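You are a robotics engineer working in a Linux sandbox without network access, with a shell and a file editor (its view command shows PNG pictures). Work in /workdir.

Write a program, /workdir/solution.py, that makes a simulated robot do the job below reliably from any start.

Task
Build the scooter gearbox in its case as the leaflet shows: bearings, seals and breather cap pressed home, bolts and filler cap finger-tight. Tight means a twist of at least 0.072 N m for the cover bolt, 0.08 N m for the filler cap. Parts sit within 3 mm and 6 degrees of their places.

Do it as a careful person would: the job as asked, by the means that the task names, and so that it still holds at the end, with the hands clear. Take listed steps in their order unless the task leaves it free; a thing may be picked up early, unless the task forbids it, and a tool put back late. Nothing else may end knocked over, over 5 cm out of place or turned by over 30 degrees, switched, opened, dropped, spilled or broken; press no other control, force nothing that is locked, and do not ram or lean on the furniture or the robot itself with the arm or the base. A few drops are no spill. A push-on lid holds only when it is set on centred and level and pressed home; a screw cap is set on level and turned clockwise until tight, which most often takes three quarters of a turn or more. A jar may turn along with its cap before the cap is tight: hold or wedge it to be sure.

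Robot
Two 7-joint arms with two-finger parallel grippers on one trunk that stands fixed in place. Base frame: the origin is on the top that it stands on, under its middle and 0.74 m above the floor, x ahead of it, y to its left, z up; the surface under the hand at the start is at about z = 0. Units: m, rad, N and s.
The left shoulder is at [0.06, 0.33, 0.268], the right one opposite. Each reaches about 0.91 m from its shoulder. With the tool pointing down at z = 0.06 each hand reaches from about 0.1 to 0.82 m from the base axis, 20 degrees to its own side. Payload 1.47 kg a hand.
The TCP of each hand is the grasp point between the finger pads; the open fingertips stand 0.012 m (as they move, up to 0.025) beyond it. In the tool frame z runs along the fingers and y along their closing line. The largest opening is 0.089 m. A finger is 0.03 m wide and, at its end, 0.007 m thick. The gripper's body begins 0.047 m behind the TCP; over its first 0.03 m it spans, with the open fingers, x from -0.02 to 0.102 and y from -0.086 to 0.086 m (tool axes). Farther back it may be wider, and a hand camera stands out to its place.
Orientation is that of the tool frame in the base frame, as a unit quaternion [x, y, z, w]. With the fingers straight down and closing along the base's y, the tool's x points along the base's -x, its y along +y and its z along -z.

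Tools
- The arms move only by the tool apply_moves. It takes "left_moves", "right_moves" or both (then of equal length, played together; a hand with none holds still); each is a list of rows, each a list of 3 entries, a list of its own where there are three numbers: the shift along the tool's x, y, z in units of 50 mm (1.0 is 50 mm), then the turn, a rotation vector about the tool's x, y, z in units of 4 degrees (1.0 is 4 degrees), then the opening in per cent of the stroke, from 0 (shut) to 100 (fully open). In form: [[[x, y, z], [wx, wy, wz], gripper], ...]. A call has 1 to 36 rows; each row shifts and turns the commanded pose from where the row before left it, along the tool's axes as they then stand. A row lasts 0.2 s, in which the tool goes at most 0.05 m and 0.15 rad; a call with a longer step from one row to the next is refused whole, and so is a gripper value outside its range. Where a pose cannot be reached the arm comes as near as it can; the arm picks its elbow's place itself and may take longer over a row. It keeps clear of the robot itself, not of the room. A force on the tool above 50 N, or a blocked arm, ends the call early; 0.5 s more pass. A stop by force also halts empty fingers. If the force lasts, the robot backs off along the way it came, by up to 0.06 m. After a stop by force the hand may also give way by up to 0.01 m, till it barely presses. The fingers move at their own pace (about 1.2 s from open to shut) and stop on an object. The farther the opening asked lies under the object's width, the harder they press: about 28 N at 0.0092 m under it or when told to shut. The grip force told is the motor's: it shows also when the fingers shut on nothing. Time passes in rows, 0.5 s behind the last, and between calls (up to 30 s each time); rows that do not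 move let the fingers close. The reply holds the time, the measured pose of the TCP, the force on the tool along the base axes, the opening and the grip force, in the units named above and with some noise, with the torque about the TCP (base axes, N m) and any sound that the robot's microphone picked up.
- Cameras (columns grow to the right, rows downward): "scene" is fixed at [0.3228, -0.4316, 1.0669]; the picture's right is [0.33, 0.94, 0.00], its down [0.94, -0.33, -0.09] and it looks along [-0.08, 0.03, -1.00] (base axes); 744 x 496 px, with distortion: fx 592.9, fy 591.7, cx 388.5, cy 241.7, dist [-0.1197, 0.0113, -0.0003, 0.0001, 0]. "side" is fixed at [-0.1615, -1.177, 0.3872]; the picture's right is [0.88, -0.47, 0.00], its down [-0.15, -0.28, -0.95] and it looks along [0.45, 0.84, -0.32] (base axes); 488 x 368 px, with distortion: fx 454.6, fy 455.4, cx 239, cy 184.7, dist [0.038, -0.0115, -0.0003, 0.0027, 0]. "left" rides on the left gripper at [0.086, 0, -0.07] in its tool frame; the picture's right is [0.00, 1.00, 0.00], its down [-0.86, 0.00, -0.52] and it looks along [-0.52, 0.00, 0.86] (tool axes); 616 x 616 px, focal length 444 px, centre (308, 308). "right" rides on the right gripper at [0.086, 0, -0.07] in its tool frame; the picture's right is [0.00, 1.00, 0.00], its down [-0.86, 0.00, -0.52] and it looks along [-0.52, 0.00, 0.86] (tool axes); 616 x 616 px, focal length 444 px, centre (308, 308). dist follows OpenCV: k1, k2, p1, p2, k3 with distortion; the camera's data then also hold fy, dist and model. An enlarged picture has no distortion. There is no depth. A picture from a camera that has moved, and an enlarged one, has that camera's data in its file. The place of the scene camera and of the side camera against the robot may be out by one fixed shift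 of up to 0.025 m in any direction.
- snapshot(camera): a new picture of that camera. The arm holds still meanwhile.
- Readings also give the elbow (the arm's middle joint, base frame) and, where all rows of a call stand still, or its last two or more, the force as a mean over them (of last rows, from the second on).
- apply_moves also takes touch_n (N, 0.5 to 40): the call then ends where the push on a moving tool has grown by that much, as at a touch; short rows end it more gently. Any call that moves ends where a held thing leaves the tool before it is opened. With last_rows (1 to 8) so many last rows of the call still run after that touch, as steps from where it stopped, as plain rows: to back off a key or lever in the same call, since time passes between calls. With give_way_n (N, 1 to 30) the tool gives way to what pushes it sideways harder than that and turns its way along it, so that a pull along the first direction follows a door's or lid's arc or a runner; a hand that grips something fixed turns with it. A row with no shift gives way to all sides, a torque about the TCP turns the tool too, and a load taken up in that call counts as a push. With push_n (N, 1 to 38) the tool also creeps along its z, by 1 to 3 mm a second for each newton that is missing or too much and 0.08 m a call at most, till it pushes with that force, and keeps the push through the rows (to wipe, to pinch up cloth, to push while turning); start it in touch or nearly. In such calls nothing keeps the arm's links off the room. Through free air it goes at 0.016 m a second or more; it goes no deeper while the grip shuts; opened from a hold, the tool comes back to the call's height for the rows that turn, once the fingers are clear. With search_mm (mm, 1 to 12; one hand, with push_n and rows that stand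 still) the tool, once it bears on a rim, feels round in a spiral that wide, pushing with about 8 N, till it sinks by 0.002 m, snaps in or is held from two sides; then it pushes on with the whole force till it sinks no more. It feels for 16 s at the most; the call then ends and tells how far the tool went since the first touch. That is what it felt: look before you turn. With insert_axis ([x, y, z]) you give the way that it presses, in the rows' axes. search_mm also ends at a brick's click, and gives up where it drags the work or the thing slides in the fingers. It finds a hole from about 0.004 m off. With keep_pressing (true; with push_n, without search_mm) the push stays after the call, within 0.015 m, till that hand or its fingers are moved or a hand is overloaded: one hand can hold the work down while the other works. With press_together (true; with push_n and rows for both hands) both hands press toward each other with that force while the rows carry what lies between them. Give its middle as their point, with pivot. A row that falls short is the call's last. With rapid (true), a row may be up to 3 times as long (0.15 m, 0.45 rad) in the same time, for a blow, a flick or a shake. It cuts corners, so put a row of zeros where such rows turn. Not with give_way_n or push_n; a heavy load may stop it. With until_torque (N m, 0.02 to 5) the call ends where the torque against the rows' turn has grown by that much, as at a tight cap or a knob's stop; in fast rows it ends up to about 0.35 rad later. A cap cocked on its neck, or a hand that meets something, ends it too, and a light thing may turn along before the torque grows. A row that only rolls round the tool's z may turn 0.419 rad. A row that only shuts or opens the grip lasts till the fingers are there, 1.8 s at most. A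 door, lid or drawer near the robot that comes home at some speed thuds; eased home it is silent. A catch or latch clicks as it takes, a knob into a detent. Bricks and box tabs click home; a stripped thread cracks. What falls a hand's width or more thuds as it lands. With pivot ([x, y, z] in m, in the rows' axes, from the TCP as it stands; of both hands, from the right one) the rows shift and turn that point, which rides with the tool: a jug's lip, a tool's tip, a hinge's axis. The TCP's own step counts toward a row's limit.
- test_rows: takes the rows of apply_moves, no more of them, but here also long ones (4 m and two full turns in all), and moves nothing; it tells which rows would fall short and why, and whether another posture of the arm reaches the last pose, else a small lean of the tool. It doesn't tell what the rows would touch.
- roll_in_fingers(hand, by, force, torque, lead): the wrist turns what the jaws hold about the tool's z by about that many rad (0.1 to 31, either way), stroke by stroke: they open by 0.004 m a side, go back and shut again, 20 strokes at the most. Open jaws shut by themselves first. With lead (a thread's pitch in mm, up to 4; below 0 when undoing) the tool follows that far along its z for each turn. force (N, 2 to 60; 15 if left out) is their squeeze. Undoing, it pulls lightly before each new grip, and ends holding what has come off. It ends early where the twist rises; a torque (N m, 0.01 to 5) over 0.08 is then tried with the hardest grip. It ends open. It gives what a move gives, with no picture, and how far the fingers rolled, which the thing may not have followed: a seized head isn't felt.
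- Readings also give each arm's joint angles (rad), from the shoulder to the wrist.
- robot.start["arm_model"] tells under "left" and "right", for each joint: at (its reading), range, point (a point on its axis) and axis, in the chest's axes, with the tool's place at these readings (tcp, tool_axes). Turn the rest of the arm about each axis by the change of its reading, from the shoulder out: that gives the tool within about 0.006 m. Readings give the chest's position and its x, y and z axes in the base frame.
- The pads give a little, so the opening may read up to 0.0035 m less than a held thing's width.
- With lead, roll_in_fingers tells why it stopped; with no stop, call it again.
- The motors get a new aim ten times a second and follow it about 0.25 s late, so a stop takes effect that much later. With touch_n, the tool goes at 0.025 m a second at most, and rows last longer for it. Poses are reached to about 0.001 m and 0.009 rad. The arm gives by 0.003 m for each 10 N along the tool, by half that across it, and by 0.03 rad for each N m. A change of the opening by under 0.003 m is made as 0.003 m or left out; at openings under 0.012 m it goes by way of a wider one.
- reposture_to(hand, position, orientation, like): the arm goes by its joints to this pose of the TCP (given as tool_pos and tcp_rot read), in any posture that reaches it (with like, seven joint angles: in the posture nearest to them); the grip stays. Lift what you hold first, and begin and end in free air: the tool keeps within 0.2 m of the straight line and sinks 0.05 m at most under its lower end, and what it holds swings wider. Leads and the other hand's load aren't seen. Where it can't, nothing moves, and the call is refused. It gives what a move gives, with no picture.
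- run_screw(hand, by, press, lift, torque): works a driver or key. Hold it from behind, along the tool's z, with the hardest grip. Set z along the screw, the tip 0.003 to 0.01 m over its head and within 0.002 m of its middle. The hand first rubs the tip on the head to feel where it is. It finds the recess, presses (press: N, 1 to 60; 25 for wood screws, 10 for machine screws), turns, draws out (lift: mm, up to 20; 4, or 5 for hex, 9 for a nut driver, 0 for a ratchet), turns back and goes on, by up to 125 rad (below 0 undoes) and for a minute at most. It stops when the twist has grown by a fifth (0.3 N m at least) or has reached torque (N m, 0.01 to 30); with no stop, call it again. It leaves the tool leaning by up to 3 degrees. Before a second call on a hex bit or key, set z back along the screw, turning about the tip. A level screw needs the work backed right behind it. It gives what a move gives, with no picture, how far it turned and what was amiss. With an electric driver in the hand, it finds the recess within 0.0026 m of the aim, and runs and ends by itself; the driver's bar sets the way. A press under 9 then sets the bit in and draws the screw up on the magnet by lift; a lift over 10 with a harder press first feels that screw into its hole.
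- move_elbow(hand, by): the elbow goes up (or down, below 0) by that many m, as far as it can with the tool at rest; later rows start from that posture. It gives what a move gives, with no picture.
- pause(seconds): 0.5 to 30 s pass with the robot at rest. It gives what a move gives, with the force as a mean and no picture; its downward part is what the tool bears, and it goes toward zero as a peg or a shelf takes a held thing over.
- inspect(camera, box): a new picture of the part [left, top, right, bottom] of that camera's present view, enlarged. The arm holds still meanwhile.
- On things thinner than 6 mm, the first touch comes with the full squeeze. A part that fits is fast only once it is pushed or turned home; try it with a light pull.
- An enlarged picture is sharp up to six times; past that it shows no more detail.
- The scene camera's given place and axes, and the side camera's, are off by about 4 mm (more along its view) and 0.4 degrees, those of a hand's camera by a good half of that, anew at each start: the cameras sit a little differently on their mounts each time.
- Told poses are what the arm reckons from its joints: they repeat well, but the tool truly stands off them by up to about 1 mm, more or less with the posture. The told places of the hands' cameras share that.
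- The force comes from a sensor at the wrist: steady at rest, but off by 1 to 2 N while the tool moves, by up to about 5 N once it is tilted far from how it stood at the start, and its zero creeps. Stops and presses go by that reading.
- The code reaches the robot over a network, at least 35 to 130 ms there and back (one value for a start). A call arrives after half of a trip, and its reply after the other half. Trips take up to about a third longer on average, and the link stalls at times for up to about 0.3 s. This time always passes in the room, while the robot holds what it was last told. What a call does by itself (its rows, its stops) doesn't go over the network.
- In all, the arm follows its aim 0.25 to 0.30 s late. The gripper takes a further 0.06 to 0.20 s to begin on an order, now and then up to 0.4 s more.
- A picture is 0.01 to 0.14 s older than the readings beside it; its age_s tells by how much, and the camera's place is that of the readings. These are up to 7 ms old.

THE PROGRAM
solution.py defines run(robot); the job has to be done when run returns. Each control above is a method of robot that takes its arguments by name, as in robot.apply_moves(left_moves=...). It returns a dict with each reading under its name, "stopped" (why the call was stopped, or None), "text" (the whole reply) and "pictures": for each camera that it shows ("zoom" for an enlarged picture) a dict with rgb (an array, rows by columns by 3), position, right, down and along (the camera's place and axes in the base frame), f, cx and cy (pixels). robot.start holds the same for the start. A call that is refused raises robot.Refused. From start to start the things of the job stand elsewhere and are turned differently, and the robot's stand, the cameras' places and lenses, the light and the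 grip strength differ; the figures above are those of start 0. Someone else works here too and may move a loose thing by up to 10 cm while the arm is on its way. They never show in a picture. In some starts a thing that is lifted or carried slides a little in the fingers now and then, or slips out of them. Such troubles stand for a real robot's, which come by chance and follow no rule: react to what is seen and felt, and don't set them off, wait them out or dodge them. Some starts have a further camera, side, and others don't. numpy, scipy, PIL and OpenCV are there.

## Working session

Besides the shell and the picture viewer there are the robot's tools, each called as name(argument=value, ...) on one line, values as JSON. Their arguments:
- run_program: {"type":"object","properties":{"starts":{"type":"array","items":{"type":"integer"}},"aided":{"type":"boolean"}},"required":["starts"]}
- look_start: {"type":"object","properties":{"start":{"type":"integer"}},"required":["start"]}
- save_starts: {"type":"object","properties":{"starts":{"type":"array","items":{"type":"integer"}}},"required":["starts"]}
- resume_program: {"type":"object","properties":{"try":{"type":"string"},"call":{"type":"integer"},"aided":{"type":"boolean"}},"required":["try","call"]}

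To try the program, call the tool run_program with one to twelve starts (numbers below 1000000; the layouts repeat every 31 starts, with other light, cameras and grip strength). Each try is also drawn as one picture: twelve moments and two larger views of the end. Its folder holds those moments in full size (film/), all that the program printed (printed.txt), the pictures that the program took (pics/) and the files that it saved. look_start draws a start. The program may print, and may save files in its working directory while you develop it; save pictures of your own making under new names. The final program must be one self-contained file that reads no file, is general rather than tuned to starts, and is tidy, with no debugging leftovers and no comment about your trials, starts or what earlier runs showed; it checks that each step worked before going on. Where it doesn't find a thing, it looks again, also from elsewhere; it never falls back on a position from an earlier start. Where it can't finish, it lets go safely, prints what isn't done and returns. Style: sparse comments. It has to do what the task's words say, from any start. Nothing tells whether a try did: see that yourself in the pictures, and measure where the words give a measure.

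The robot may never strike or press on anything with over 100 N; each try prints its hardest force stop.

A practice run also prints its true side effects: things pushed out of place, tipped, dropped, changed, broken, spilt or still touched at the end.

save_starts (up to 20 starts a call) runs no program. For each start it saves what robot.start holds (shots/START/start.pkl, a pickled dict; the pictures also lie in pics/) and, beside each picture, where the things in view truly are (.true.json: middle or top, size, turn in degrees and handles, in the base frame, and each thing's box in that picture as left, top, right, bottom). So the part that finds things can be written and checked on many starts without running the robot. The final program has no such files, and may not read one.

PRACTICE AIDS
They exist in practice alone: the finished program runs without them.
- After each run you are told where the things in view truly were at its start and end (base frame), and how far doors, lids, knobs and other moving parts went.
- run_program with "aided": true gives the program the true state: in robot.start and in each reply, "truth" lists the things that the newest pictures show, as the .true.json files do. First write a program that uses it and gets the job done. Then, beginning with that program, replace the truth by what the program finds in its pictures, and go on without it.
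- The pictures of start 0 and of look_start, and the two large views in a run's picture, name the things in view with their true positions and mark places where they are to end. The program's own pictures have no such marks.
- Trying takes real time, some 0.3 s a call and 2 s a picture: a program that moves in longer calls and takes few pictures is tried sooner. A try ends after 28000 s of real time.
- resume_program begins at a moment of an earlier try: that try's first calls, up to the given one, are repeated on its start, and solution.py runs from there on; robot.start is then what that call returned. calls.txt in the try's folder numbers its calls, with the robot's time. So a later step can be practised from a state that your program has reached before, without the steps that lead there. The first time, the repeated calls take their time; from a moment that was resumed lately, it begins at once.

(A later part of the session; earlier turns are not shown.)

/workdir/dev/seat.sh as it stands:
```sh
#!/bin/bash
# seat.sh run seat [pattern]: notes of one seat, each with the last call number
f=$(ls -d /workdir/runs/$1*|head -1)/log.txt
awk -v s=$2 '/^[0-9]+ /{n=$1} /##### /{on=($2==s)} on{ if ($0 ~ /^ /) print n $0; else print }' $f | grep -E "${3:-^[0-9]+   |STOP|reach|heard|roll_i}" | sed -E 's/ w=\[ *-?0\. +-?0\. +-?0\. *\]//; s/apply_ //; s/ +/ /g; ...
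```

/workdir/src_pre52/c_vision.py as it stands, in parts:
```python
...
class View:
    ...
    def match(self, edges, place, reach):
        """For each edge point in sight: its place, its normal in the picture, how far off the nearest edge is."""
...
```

```bash
cd /workdir && cat dev/show.sh; dev/show.sh 053_start766 102 131 | cut -c1-175; W=150 dev/seat.sh 053_start766 1 | grep -v "sighting" | tail -18; dev/show.sh 053_start766 298 312 | cut -c1-175
```

```text
#!/bin/bash
# show.sh run [from-call] [to-call]: condensed log
f=$(ls -d /workdir/runs/$1*|head -1)/log.txt
awk -v a=${2:-0} -v b=${3:-99999} '/^[0-9]+ /{n=$1} n>=a && n<=b' $f | grep -v -E '^[0-9]+ (inspec|snapsh|repost ->.*o=[0-9./]*$)' | sed -E 's/ w=\[-?0\. +-?0\. +-?0\. *\]//; s/ w=\[ *-?0\. +-?0\. +-?0\. *\]//; s/apply_ //; s/ +/ /g; s/stopped in row/row/; s/ \(right hand\)//' | cut -c1-${W:-220}
102 r5 d=[ 0.1 0.6 50.9] w=[ 0. -0.1 0. ] g=0.0 touch_n=6 -> t=152 p=[ 289.2 -422.6 58.1] yaw=89.8 tilt=[-0. -0.3] F=[-0.3 0. -0.4] T=[ 0. -0.04 -0.01] o=34.3/28
 hold [-0.08 0. 18.02] [ 0.01 0. -0. ] -0.01 [ 0.13 -0.11] 1.00
 locate [-0.24 -0.48 0.46] -0.13 0.74
105 r1 d=[ 0.4 -0.2 2.6] g=0.0 touch_n=6 -> t=153 p=[ 289.3 -422.9 55.6] yaw=89.8 tilt=[-0. -0.2] F=[-0.2 0.1 -0.4] T=[-0.01 -0.02 -0.01] o=34.3/27
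 lined [-0.07 0.05 0.43]
106 r1 d=[-0. 0. 1.3] g=0.0 -> t=154 p=[ 289.4 -422.8 54.3] yaw=89.8 tilt=[-0. -0.2] F=[ 0. -0.2 -0.4] T=[ 0.03 0. -0.01] o=34.3/28
107 r1 d=[-0. 0. 1.3] g=0.0 -> t=155 p=[ 289.7 -423. 52.9] yaw=89.8 tilt=[-0. -0.3] F=[-0.2 -0.1 -0.3] T=[ 0.02 -0.03 -0.01] o=34.3/28
108 r1 d=[-0. 0. 1.3] g=0.0 -> t=155 p=[ 289.5 -422.7 52. ] yaw=89.8 tilt=[-0. -0.3] F=[-0.4 -0.2 0. ] T=[ 0.02 0. -0.02] o=34.3/28
109 r1 d=[-0. 0. 1.3] g=0.0 -> t=156 p=[ 289.4 -422.7 51.9] yaw=89.8 tilt=[ 0.2 -0.3] F=[-3.4 0.8 6.3] T=[ 0.05 -0.01 -0.03] o=34.3/28
 fed 6.73 [-3.1 0.8 6.7]
110 r1 d=[-0.3 -0.1 -1.9] g=0.0 -> t=157 p=[ 289.4 -422.7 51.6] yaw=89.8 tilt=[-0. -0.2] F=[-0.3 -0.2 -0.4] T=[ 0.05 0.01 -0.01] o=34.3/28
111 r4 d=[ 0. -0. -6.6] g=0.0 -> t=158 p=[ 289.1 -422.5 58.5] yaw=89.8 tilt=[-0. -0.3] F=[-0.2 -0.1 -0.6] T=[ 0.03 -0.02 -0.02] o=34.3/28
 hold [-0.08 0.01 18.02] [-0.04 0.01 -0.03] 0.05 [-0.21 0.04] 1.00
113 r2 d=[-0.5 0. 3.3] w=[-0.1 -0.3 0. ] g=0.0 touch_n=6 -> t=159 p=[ 289.3 -422.5 55.3] yaw=89.8 tilt=[-0.1 0.2] F=[-0.2 -0.1 -0.6] T=[ 0.01 -0.02 -0.01] o=34.3/27
 lined [-0.09 -0.28 0.17]
114 r1 d=[ 0. -0. 1.3] g=0.0 -> t=160 p=[ 289.3 -422.7 54. ] yaw=89.8 tilt=[-0.1 0.2] F=[-0.1 -0.3 -0.5] T=[ 0.05 -0.01 -0.01] o=34.3/28
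115 r1 d=[ 0. -0. 1.3] g=0.0 -> t=161 p=[ 289.5 -422.6 52.3] yaw=89.8 tilt=[-0.1 0.2] F=[-0.1 -0.2 -0.3] T=[ 0.02 -0.01 -0.01] o=34.3/27
116 r1 d=[ 0. -0. 1.3] g=0.0 -> t=162 p=[ 289.7 -422.8 52.2] yaw=89.8 tilt=[0. 0.2] F=[-1.2 -0.5 2.2] T=[ 0.02 -0.03 -0.02] o=34.3/28
117 r1 d=[0.1 0.2 1.3] g=0.0 -> t=162 p=[ 289.5 -423. 51.9] yaw=89.8 tilt=[0. 0.2] F=[-3.2 -0.2 6.3] T=[ 0.06 -0.06 0. ] o=34.3/28
 fed 6.77 [-2.9 -0.2 6.7]
118 r1 d=[ 0.7 -0.3 -2. ] g=0.0 -> t=163 p=[ 289.3 -422.9 51.2] yaw=89.8 tilt=[-0.1 0.2] F=[ 0. -0.3 -0.4] T=[ 0.05 0. -0.01] o=34.3/28
119 r4 d=[-0. 0. -6.9] g=0.0 -> t=165 p=[ 289.9 -422.9 58.5] yaw=89.8 tilt=[-0.1 0.2] F=[-0.1 -0.2 -0.5] T=[ 0.02 -0.01 -0.02] o=34.3/28
 hold [-0.11 0.01 17.98] [-0.03 0.01 -0.07] 0.07 [-0.13 0.24] 1.00
121 r2 d=[1. 0. 3.7] w=[-0.2 0.1 0. ] g=0.0 touch_n=6 -> t=166 p=[ 290. -424.4 54.9] yaw=89.8 tilt=[0. 0.2] F=[-0.2 -0.1 -0.3] T=[ 0.02 -0.03 -0.01] o=34.3/28
 lined [ 0.67 -0.35 -0.18]
122 r1 d=[-0. 0. -3.] g=0.0 -> t=166 p=[ 289.7 -423.9 57.6] yaw=89.8 tilt=[-0.1 0.2] F=[-0.2 -0.1 -0.6] T=[ 0.02 -0.03 -0.01] o=34.3/28
123 r2 d=[-0.2 0.3 3. ] g=0.0 touch_n=6 -> t=168 p=[ 289.1 -423.3 55.2] yaw=89.8 tilt=[-0.1 0.2] F=[-0.2 -0.4 -0.6] T=[ 0.06 -0.03 -0.01] o=34.3/28
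 lined [-0.27 0.79 0.12]
124 r1 d=[-0. 0. -3.] g=0.0 -> t=168 p=[ 289. -423.5 58.2] yaw=89.8 tilt=[-0.1 0.2] F=[ 0. -0.2 -0.7] T=[ 0.04 0.01 -0.02] o=34.3/29
125 r2 d=[ 0.4 -0.1 3. ] g=0.0 touch_n=6 -> t=169 p=[ 289.6 -424.2 55.4] yaw=89.8 tilt=[-0.1 0.2] F=[-0.1 0.2 -0.6] T=[-0.03 0.01 -0.01] o=34.3/28
 lined [ 0.23 -0.11 0.32]
126 r1 d=[ 0. -0. 1.3] g=0.0 -> t=170 p=[ 289.5 -424.1 53.7] yaw=89.8 tilt=[-0.1 0.2] F=[-0.1 -0.3 -0.6] T=[ 0.04 0. -0.01] o=34.3/28
127 r1 d=[ 0. -0. 1.3] g=0.0 -> t=171 p=[ 289.5 -424.1 52.7] yaw=89.8 tilt=[-0.1 0.2] F=[-0.6 0.8 1.6] T=[ 0.02 0.03 -0.02] o=34.3/28
128 r1 d=[ 0. -0. 1.3] g=0.0 -> t=172 p=[ 289.5 -424. 52.5] yaw=89.8 tilt=[-0.1 0.2] F=[-0.9 1.1 2.5] T=[ 0. 0.03 -0.03] o=34.3/28
129 r1 d=[-0.2 0.1 1.3] g=0.0 -> t=172 p=[ 289.5 -423.7 51.3] yaw=89.8 tilt=[-0.1 0.2] F=[-2.2 1.8 5.1] T=[0.03 0. 0. ] o=34.3/28
130 r1 d=[-0.4 0.4 1.3] g=0.0 -> t=173 p=[ 289.5 -423.5 51.1] yaw=89.8 tilt=[-0.1 0.2] F=[-4.1 2.5 8.9] T=[ 0.04 0.01 -0.09] o=34.3/27
 fed 6.02 [-3.8 2.5 9.3]
131 r1 d=[-0.2 -0.7 -2.5] g=0.0 -> t=174 p=[ 289.5 -423.5 51. ] yaw=89.9 tilt=[-0.1 0.2] F=[-0.6 -0.1 0.8] T=[ 0.05 -0.04 -0.01] o=34.3/28
288 grip 34.30 [0.32 -0.04 -0.23] [0.4 -0.6 0.3]
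289 ref [0.23 0.16 18.1 ] [0.06 0.02 18.1 ] [0.16 0.02 17.99] [0.21 0.14] 0.99 0.99
290 carry [31. 31. 31. 31. 31. 78. 78. 78. 78. 78. 78. 78.] -15.04
292 hold [0.06 0.02 18.1 ] [0.04 0. -0.04] 0.00 [0.21 0.13] 0.99
293 locate [-0.2 -0.16 -0.07] -0.03 0.69
295 hold [0.06 0.02 18.09] [0.04 0. -0.03] -0.00 [0.17 0.13] 0.99
296 locate [-0.4 -0.57 0.26] -0.02 0.73
297 lined [0.22 0.47 -0.15]
299 lined [-0.88 0.27 0.25]
301 lined [0.36 -0.67 -0.15]
303 lined [0.22 0.77 -0.15]
311 fed 3.65 [0.4 -0.2 -0.1]
315 r11 d=[0. 0.2 15.8] w=[0.1 -0.2 0. ] g=0.0 touch_n=4 -> t=376 p=[289.8 -422.7 52.1] yaw=90.0 tilt=[0. 0.2] F=[0.3 -0.5 0.4] T=[0.08 0.03 -0.01] o=
315 touch 0.95
317 press 0.75 [-3.8 0. 13.6] False
318 r3 d=[-0. 0.5 3.9] g=0.0 -> t=379 p=[289.4 -422.8 50.9] yaw=90.0 tilt=[0.2 0. ] F=[-6.1 2.9 22.5] T=[0.15 0.2 -0.01] o=0.0/22 || heard: snap
319 press -0.25 [-7.9 3.4 27.9] True
323 sight medium bearing [0.13 0.27 -0.26] [-0.02 -0.03] 1.00
298 r1 d=[ 0. 0. -3.] g=0.0 -> t=359 p=[ 289.3 -422.3 58. ] yaw=90.0 tilt=[ 0.1 -0.4] F=[ 0. -0.4 -0.4] T=[ 0.06 -0.01 -0.01] o=34.3/28
299 r2 d=[0.2 0.1 3. ] g=0.0 touch_n=6 -> t=360 p=[ 288.3 -422.5 55.3] yaw=89.8 tilt=[-0. -0.3] F=[ 0.1 -0.5 -0.5] T=[ 0.08 0.01 -0.01] o=34.3/28
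 lined [-0.88 0.27 0.25]
300 r1 d=[ 0. 0. -3.] g=0.0 -> t=361 p=[ 288.5 -422.5 57.3] yaw=90.0 tilt=[ 0.1 -0.4] F=[ 0.2 -0.2 -0.6] T=[ 0.03 0.02 -0.01] o=34.3/28
301 r2 d=[ 0.1 -0.4 3. ] g=0.0 touch_n=6 -> t=362 p=[ 289.5 -423.4 54.9] yaw=89.8 tilt=[ 0.1 -0.4] F=[ 0.4 -0.3 -0.9] T=[0.04 0.06 0. ] o=34.3/28
 lined [ 0.36 -0.67 -0.15]
302 r1 d=[ 0. 0. -3.] g=0.0 -> t=362 p=[ 289.5 -423.2 57.7] yaw=90.0 tilt=[ 0.1 -0.4] F=[ 0.1 -0.5 -0.5] T=[ 0.08 0.02 -0.01] o=34.3/28
303 r2 d=[-0.3 0.2 3. ] g=0.0 touch_n=6 -> t=363 p=[ 289.4 -422. 54.9] yaw=90.0 tilt=[ 0. -0.3] F=[ 0.2 -0.6 -0.3] T=[ 0.09 0.04 -0.01] o=34.3/28
 lined [ 0.22 0.77 -0.15]
304 r1 d=[ 0. 0. -3.] g=0.0 -> t=364 p=[ 289.5 -422.4 58.2] yaw=90.0 tilt=[ 0.1 -0.4] F=[ 0.1 -0.6 -0.6] T=[ 0.1 0.03 -0.01] o=34.3/28
305 r1 d=[-0. -0. 1.3] g=0.0 -> t=365 p=[ 289.2 -422.2 56.8] yaw=90.0 tilt=[ 0. -0.3] F=[ 0. -0.5 -0.6] T=[ 0.08 0.01 -0.01] o=34.3/29
306 r1 d=[-0. -0. 1.3] g=0.0 -> t=366 p=[ 288.8 -422.6 55.2] yaw=90.0 tilt=[ 0. -0.3] F=[ 0.3 -0.4 -0.5] T=[ 0.07 0.04 -0.01] o=34.3/28
307 r1 d=[-0. -0. 1.3] g=0.0 -> t=366 p=[ 288.7 -422.5 54.1] yaw=90.0 tilt=[ 0.1 -0.4] F=[ 0.3 -0.4 -0.4] T=[ 0.06 0.04 -0.01] o=34.3/28
308 r1 d=[-0. -0. 1.3] g=0.0 -> t=367 p=[ 288.9 -422.6 52.9] yaw=90.0 tilt=[ 0.1 -0.4] F=[ 0.2 -0.3 -0.6] T=[ 0.05 0.03 -0.01] o=34.3/28
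309 r1 d=[-0. -0. 1.3] g=0.0 -> t=368 p=[ 289. -422.6 51.5] yaw=90.0 tilt=[ 0. -0.3] F=[ 0.3 0. -0.3] T=[ 0.1 0.02 -0.01] o=34.3/28
310 r1 d=[-0. -0. 1.3] g=0.0 -> t=369 p=[ 289. -422.4 50.2] yaw=90.0 tilt=[ 0. -0.3] F=[ 0.3 -0.2 -0.6] T=[ 0.05 0. -0.01] o=34.3/28
311 r1 d=[-0. -0. 1.3] g=0.0 -> t=370 p=[ 289.1 -422.6 48.7] yaw=90.0 tilt=[ 0.1 -0.4] F=[ 0.4 -0.5 -0.4] T=[0.07 0.03 0. ] o=34.3/28
 fed 3.65 [ 0.4 -0.2 -0.1]
312 r2 d=[0. 0. 0.] g=37.3 -> t=370 p=[ 289.1 -422.8 48.7] yaw=90.0 tilt=[0. 0.2] F=[ 0.3 -0.5 0. ] T=[0.07 0.04 0. ] o=37.3/0
```

```bash
cd /workdir && python - <<'E'
import cv2,numpy as np,glob,re
ims=[]
for s in (766,770,771):
    d=f'runs/053_start{s}/'; n=0
    for l in open(d+'log.txt'):
        m=re.match(r'(\d+) ',l)
        if m: n=int(m[1])
        if l.startswith('   sight input seal') or l.startswith('   sight output seal'): print(s,n,l.strip()); ims.append(cv2.resize(cv2.imread(d+f'fit_{n:04d}.jpg'),(480,480)))
cv2.imwrite('/tmp/b.jpg',np.vstack([np.hstack(ims[0::2]),np.hstack(ims[1::2])]))
E
W=150 dev/seat.sh 053_start766 17 | tail -9
```

```text
766 993 sight output seal [ 0.05 -0.3   1.3 ] [ 0.22 -1.13] 0.59
766 1036 sight input seal [ 0.26 -5.67  8.76] [ 0.03 -0.94] 0.67
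770 925 sight output seal [ 0.09 -0.51  0.87] [-0.06 -1.58] 0.56
770 967 sight input seal [ 0.31 -5.4   8.18] [-0.19 -0.97] 0.67
771 886 sight output seal [-0.01 -0.21  0.68] [ 0.01 -1.36] 0.63
771 937 sight input seal [ 0.03 -1.06  1.93] [-0.24 -1.5 ] 0.68
1010 lined [0.29 -0.37 0.62]
1012 lined [0.19 -0.07 0.42]
1019 fed 14.12 [0.1 -0.3 0.2]
1024 fed 1.62 [0.3 -0.3 0.6]
1028 r10 d=[0.3 -0.1 13.8] w=[0.1 -0.1 0. ] g=17.5 touch_n=4 -> t=1753 p=[290. -372.6 114.2] yaw=90.2 tilt=[-0.1 -0.1] F=[0.2 -0.6 0.2] T=[0.09 0.06 -
1028 touch 1.24
1030 r2 d=[-0.2 0.3 2.2] g=17.5 -> t=1756 p=[291.3 -372.8 112.8] yaw=90.0 tilt=[0.3 -0.3] F=[-0.8 -2.6 11.4] T=[0.01 0.21 -0.02] o=20.5/1 || heard: sn
1032 press 0.04 [-2.4 2.3 14.9] True
1036 sight input seal [0.26 -5.67 8.76] [0.03 -0.94] 0.67
```

View /tmp/b.jpg

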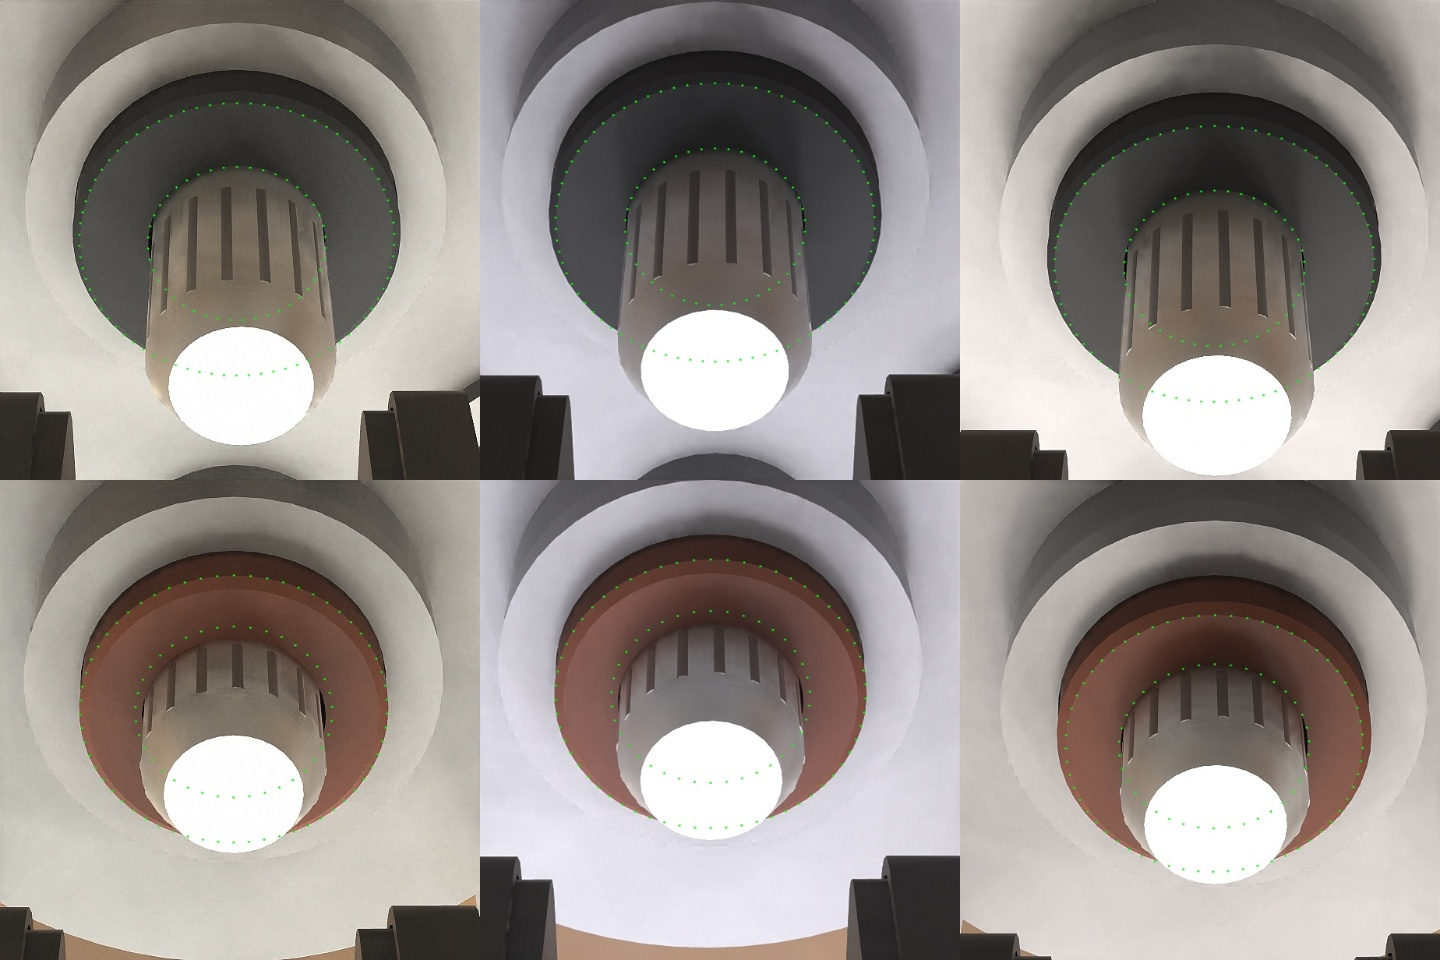

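```bash
cd /workdir && ls && wc -l src/*.py && cat dev/final.py && ls runs 2>/dev/null | tail
```

```text
dev
pics
runs
shots
solution.py
src
src_051
src_old
src_pre52
start0
    96 src/a_head.py
   207 src/b_parts.py
   387 src/c_vision.py
   276 src/d_hand.py
   302 src/e_bench.py
   661 src/f_job.py
    20 src/g_run.py
   119 src/z_dev.py
  2068 total
"""Builds the tidy solution.py."""
import glob, re, py_compile
src = ''.join(open(f).read() for f in sorted(glob.glob('/workdir/src/[a-y]_*.py')))
src = ''.join(l for l in src.splitlines(True) if not l.strip().startswith('dbg('))
src = src.replace(" if 'arm_model' in robot.start else dev_arm(side)", "")
assert 'dbg' not in src and 'dev_' not in src
open('/workdir/solution.py', 'w').write(src)
py_compile.compile('/workdir/solution.py', cfile='/tmp/x.pyc', doraise=True)
print(len(src.splitlines()), 'lines;', sum(len(l) > 120 for l in src.splitlines()), 'long')
053_start768
053_start769
053_start770
053_start771
053_start772
053_start773
053_start775
053_start776
053_start777
053_start778
```

```bash
cd /workdir && cat src/a_head.py src/b_parts.py
```

```text
"""Builds the scooter gearbox with the right hand, in the order of the leaflet.

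Lengths are in mm and angles in rad. Poses are 4 x 4 matrices in the robot's base frame.
"""
from contextlib import suppress
from dataclasses import dataclass, replace
from functools import cache, cached_property, partial
from itertools import combinations, permutations, product
from operator import itemgetter

import cv2
import numpy as np
from scipy import ndimage
from scipy.optimize import least_squares
from scipy.spatial.distance import cdist
from scipy.spatial.transform import Rotation

DEG = np.pi / 180
FIRST, SECOND = itemgetter(0), itemgetter(1)


class Trouble(Exception):
    """A step did not work this time."""


class OutOfReach(Trouble):
    """The arm fell short of a pose."""


class GiveUp(Exception):
    """The job cannot go on."""


# Poses

def pose(xyz=(0, 0, 0), turn=(0, 0, 0)):
    matrix = np.eye(4)
    matrix[:3, :3] = Rotation.from_rotvec(turn).as_matrix()
    matrix[:3, 3] = xyz
    return matrix


def level(x, y, z, yaw=0.0):
    return pose((x, y, z), (0, 0, yaw))


def upright(x, y, z, yaw, pitch=0.0):
    """Tool pose with the fingers down; the camera looks towards the bearing yaw."""
    return level(x, y, z, yaw) @ pose(turn=(0, np.pi - pitch, 0))


def carry(matrix, points):
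    return np.asarray(points, float) @ matrix[:3, :3].T + matrix[:3, 3]


def inverse(matrix):
    return np.linalg.inv(matrix)


def turn_of(matrix):
    return Rotation.from_matrix(matrix[:3, :3]).as_rotvec()


def yaw_of(matrix):
    return np.arctan2(-matrix[0, 1], matrix[1, 1])


def tilt_of(matrix):
    return np.arccos(np.clip(matrix[2, 2], -1, 1))


def tipped(matrix, pivot, by):
    """A pose turned about a point so that its tilt grows by an angle."""
    way = np.arctan2(matrix[1, 2], matrix[0, 2])
    return pose(pivot, (-by * np.sin(way), by * np.cos(way), 0)) @ pose(-pivot) @ matrix


def levelled(matrix):
    """The nearest pose whose z axis points straight up or down."""
    return tipped(matrix, matrix[:3, 3], -wrap(tilt_of(matrix), np.pi))


def apart(a, b, lever):
    """How far two poses differ, with their turn measured at the end of a lever."""
    change = inverse(a) @ b
    return float(np.linalg.norm([*change[:3, 3], *(lever * turn_of(change))]))


def wrap(angle, period=2 * np.pi):
    return (angle + period / 2) % period - period / 2


def distance(a, b):
    return float(np.hypot(a[0] - b[0], a[1] - b[1]))


# Shapes. An edge point is x, y, z, its outward normal, and the side from which it shows (0: any, 1: near, -1: far).

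def circle(radius, z, x=0.0, y=0.0, side=0):
    angles = np.linspace(0, 2 * np.pi, int(np.clip(5 * radius, 24, 80)), endpoint=False)
    c, s = np.cos(angles), np.sin(angles)
    return np.c_[x + radius * c, y + radius * s, z + 0 * c, c, s, side + 0 * c]


def rings(z, *radii):
    return np.vstack([circle(radius, z) for radius in radii])


def moved(edges, by):
    return np.c_[carry(by, edges[:, :3]), edges[:, 3:5] @ by[:2, :2].T, edges[:, 5]]


def repeated(edges, count):
    return np.vstack([moved(edges, level(0, 0, 0, 2 * np.pi * i / count)) for i in range(count)])


def straight(x, y_from, y_to, z):
    return np.linspace((x, y_from, z, 1, 0, 0), (x, y_to, z, 1, 0, 0), 8)


def girth(profile, z):
    """The radius of a turned body at a height."""
    radii, heights = np.transpose(profile)
    return np.interp(-z, -heights, radii, 0, 0)


def silhouette(profile, eye):
    """The edges of a turned body that show from a point in its own frame; those along its axis have no normal."""
    edges = [circle(*corner) for corner in profile]
    for (radius, top), (_, foot) in zip(profile, profile[1:]):
        if top - foot > 3 and np.hypot(*eye[:2]) > 2 * radius:
            for side in (1, -1):
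                angle = np.arctan2(eye[1], eye[0]) + side * np.arccos(radius / np.hypot(*eye[:2]))
                ends = [(radius * np.cos(angle), radius * np.sin(angle), z, 0, 0, 0) for z in (top - 0.5, foot + 0.5)]
                edges.append(np.linspace(*ends, int(1.5 * (top - foot))))
    edges = np.vstack(edges)
    steps = np.geomspace(1, 4 * max(profile)[0], 16)[:, None] * eye / np.linalg.norm(eye)
    x, y, z = (edges[:, None, :3] + steps).T
    return edges[(np.hypot(x, y) >= girth(profile, z) - 0.2).all(0)]


# The case, its gasket and its cover share one plan, with x towards the output shaft.
INPUT, COUNTER, OUTPUT = (-57.8, 0.0), (-7.6, 0.0), (46.6, 0.0)
BOLT_HOLES = ((-87.55, -35.33), (87.55, 45.47), (87.55, -45.47), (-87.55, 35.33))
DOWEL_HOLES = ((-17.87, 58.3), (44.5, -61.25))
NIPPLE, FILLER_HOLE = (6.35, 34.13), (8.4, -34.14)
CAVITY = ((INPUT, 33.05), (COUNTER, 46.1), (OUTPUT, 48.05))
WALL, LUG = 6.15, 11.13


def beyond_cavity(points):
    angles = np.linspace(0, 2 * np.pi, 180, endpoint=False)
    normals = np.c_[np.cos(angles), np.sin(angles)]
    support = np.max([normals @ centre + radius for centre, radius in CAVITY], 0)
    return (np.asarray(points)[..., :2] @ normals.T - support).max(-1)


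def contour(grown, z):
    """The cavity's outline, grown outwards."""
    corners = np.vstack([circle(radius + grown, 0, *centre)[:, :2] for centre, radius in CAVITY])
    hull = cv2.convexHull(corners.astype(np.float32))[:, 0].astype(float)
    loop = np.vstack([hull, hull[:1]])
    run = np.r_[0, np.cumsum(np.linalg.norm(np.diff(loop, axis=0), axis=1))]
    at = np.arange(0, run[-1], 2.5)
    x, y = (np.interp(at, run, loop[:, i]) for i in (0, 1))
    normal = np.c_[np.roll(y, -1) - np.roll(y, 1), np.roll(x, 1) - np.roll(x, -1)]
    return np.c_[x, y, z + 0 * x, normal / np.linalg.norm(normal, axis=1, keepdims=True), 0 * x]


def flange(z, bolt_radius, dowel_radius, hollow):
    outer = contour(WALL, z)
    edges = [contour(0, z)] if hollow else []
    for centre in BOLT_HOLES + DOWEL_HOLES:
        lug = circle(LUG, z, *centre)
        outer = outer[np.linalg.norm(outer[:, :2] - centre, axis=1) > LUG + 1]
        edges += [lug[beyond_cavity(lug) > WALL + 1],
                  circle(bolt_radius if centre in BOLT_HOLES else dowel_radius, z, *centre)]
    return np.vstack(edges + [outer])


# Tints as log(red / green) and log(green / blue) with their spreads, then brightness against the surroundings.
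TINTS = {
    "table": (0.24, 0.26, 0.10, 0.20, 0.0, 9.0),
    "wood": (0.23, 0.35, 0.13, 0.20, 0.0, 9.0),
    "grey": (0.04, 0.02, 0.12, 0.18, 0.0, 9.0),
    "steel": (0.07, 0.05, 0.15, 0.2, 0.0, 9.0),
    "bright": (0.04, 0.03, 0.13, 0.20, 0.9, 9.0),
    "dark": (0.03, 0.0, 0.12, 0.18, 0.0, 0.95),
    "hole": (0.17, 0.14, 0.18, 0.24, 0.0, 1.0),
    "blue": (-0.32, -0.42, 0.25, 0.25, 0.0, 9.0),
    "red": (0.78, 0.10, 0.22, 0.15, 0.0, 9.0),
    "brown": (0.47, 0.17, 0.12, 0.13, 0.0, 9.0),
    "orange": (0.57, 0.64, 0.20, 0.36, 0.0, 9.0),
    "yellow": (0.18, 0.64, 0.16, 0.20, 0.0, 9.0),
    "green": (-0.34, 0.27, 0.20, 0.20, 0.0, 9.0),
}


@dataclass(frozen=True, eq=False)
class Kind:
    """A kind of part; its frame lies in the middle of its top face.

    It is searched for by its rims and by the tints at its probes, and measured by its edges, which repeat
    with the period. It lies raised above the table if it comes on a stand. The search ignores finer detail.
    When it has fallen it is known by its profile (radius, z) and its skin's tints, tilted by up to topple degrees.
    """
    name: str
    height: float
    radius: float
    rims: np.ndarray
    probes: tuple
    edges: np.ndarray
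    period: float = 0.0
    raised: float = 0.0
    detail: float = 0.2
    profile: tuple = ()
    skin: tuple = ()
    topple: float = 180.0

    @cached_property
    def fallen(self):
        if not self.profile:
            return self
        edges = np.vstack([self.edges, self.rims]) if self.radius > 30 else partial(silhouette, self.profile)
        return replace(self, probes=self.probes[:1] * (len(self.skin) > 1), edges=edges)

    @property
    def top(self):
        return self.height + self.raised

    @property
    def size(self):
        return float(np.hypot(self.radius, self.height / 2))

    def middle(self, place):
        return carry(place, (0, 0, -self.height / 2))


def ring_part(name, height, radius, radii, skin, *probes):
    probes = tuple((tint, circle(at, 0)) for tint, at in probes)
    upper = [(at, 0) for at in radii] + [(radius, radii[-1] - radius)]
    lower = [(at, -height - z) for at, z in upper[::-1]]
    return Kind(name, height, radius, rings(0, *radii), (*probes, ("table", circle(radius + 5, -height / 2))),
                rings(0, *radii), profile=(*upper, *lower), skin=skin, topple=90)


def shaft(name, height, radius, steps, *profile):
    probes = (("bright", circle(3.0, 0)), ("grey", circle(radius - 2, 24 - height, side=1)),
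              ("wood", circle(17, 10 - height, side=1)))
    edges = np.vstack([circle(*profile[0])] + [circle(*profile[step], side=1) for step in steps])
    return Kind(name, height, radius, circle(*profile[0]), probes, edges, raised=6, profile=profile, skin=("steel",))


def gear(name, height, radius, hub, recess, hole, raised, *profile):
    probes = (("grey", circle(hub[-1] - 2.5, 0)), ("grey", circle(recess[0] + 2, recess[1])))
    edges = np.vstack([rings(0, *hub), repeated(circle(*hole), 6)])
    return Kind(name, height, radius, np.vstack([rings(0, *hub), circle(*recess)]), probes, edges, 60 * DEG, raised,
                profile=(*((at, 0) for at in hub), *profile), skin=("steel",), topple=45)


def flange_part(name, height, holes, hollow, tint, raised=0.0, more=np.zeros((0, 6))):
    edges = flange(0, *holes, hollow)
    return Kind(name, height, 105, edges, ((tint, contour(3, 0)),), np.vstack([edges, more]), 360 * DEG, raised)


LARGE_BEARING = ring_part("large bearing", 12, 20, (9.16, 11.16, 17.34, 19.06), ("steel", "dark"),
                          ("dark", 14.2), ("bright", 10.2))
MEDIUM_BEARING = ring_part("medium bearing", 11, 17.5, (8.16, 10.16, 14.86, 16.58), ("steel", "blue"), ("blue", 12.5))
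SMALL_BEARING = ring_part("small bearing", 10, 16, (6.7, 8.66, 13.38, 15.04), ("steel", "red"), ("red", 11))
DOWEL = ring_part("dowel", 18, 6, (3.94, 5.14), ("steel",), ("bright", 4.6), ("hole", 1.5))
OUTPUT_SEAL = ring_part("output seal", 9, 16, (8.6, 15.24), ("dark",), ("dark", 10.2), ("dark", 13.5))
INPUT_SEAL = ring_part("input seal", 9, 13, (7.76, 12.12), ("brown",), ("brown", 10))
BREATHER = replace(ring_part("breather cap", 15, 7.5, (5.5,), ("dark",), ("dark", 1.5), ("dark", 4.6)),
                   rims=np.vstack([circle(5.5, 0), circle(7.5, -2)]),
                   edges=np.vstack([circle(5.5, 0), circle(7.5, -2), circle(7.5, -15, side=1)]),
                   profile=((5.5, 0), (7.5, -2), (7.5, -15), (4.3, -15)), topple=180)
FLUTE = np.array([(12.52, 0, 0, 1, 0, 0), (11.13, 1.96, 0, 0.985, 0.174, 0),
                  (11.85, 1.13, 0, 0.62, 0.78, 0), (11.85, -1.13, 0, 0.62, -0.78, 0)])
FILLER = replace(ring_part("filler cap", 21, 12.5, (11.9,), ("orange",), ("orange", 3), ("orange", 9)),
                 edges=repeated(FLUTE, 18), period=20 * DEG, detail=0.9, topple=180,
                 profile=((12.3, 0), (12.3, -13.5), (5.7, -13.5), (5.7, -20.5)))
OUTPUT_SHAFT = shaft("output shaft", 92, 12, (4, 5, 6), (6.22, 0), (8.3, -2), (8.3, -48), (9.73, -50), (9.73, -68.85),
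                     (11.97, -68.85), (11.97, -83.7), (7.3, -83.7), (7.3, -91.5))
INPUT_SHAFT = shaft("input shaft", 82, 10.5, (2,), (5.54, 0), (7.35, -1.8), (7.35, -57), (10.5, -57), (10.5, -73.6),
                    (4.8, -73.6), (4.8, -81.5))
COUNTERSHAFT = gear("countershaft", 52, 39, (5.52,), (31.9, -31), (4.95, -33.45, 21.97), 6, (7.35, -1.8), (7.35, -13),
                    (14, -13), (14, -31), (31.9, -31), (38, -31), (38, -43.5), (6.3, -43.5), (6.3, -52))
FINAL_GEAR = gear("final gear", 22, 43, (9.87, 15.02), (34.85, -10), (5.93, -12.55, 24.95), 0, (15.02, -10),
                  (34.85, -10), (42, -10), (42, -22))
WASHER = Kind("thrust washer", 2, 13, rings(0, 7.7, 13), (("yellow", circle(10.3, 0)), ("hole", circle(3, 0))),
              rings(0, 7.7, 13), raised=14, profile=((7.7, 0), (13, 0), (13, -2)), skin=("yellow",), topple=60)
RAILS = repeated(np.vstack([straight(x, side * 13, side * 19, -2) for x in (7, 11.2) for side in (1, -1)]), 2)
BOLT = Kind("bolt", 36, 8.5, circle(6.8, 0), (("yellow", circle(4, 0)), ("yellow", circle(7, -9))),
            np.vstack([repeated(straight(6.07, -2.6, 2.6, 0), 6), circle(8.47, -9.34, side=1),
                       circle(8.47, -10.26, side=1), circle(3.8, -33.6, side=1)]), 60 * DEG,
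            profile=((6.5, 0), (6.5, -9.3), (8.47, -9.8), (3.9, -10.3), (3.9, -35)), skin=("yellow",))
CASE = flange_part("case", 63.7, (4.0, 5.97), True, "grey")
GASKET = flange_part("gasket", 1.2, (4.57, 6.37), True, "green", 12)
COVER = flange_part("cover", 6, (4.4, 6.2), False, "grey", more=np.vstack(
    [circle(radius, 12, *centre) for centre, radii in ((INPUT, (13.17, 18.1)), (OUTPUT, (16.19, 21.12)))
     for radius in radii] + [circle(6.08, 3, *FILLER_HOLE)]))
```

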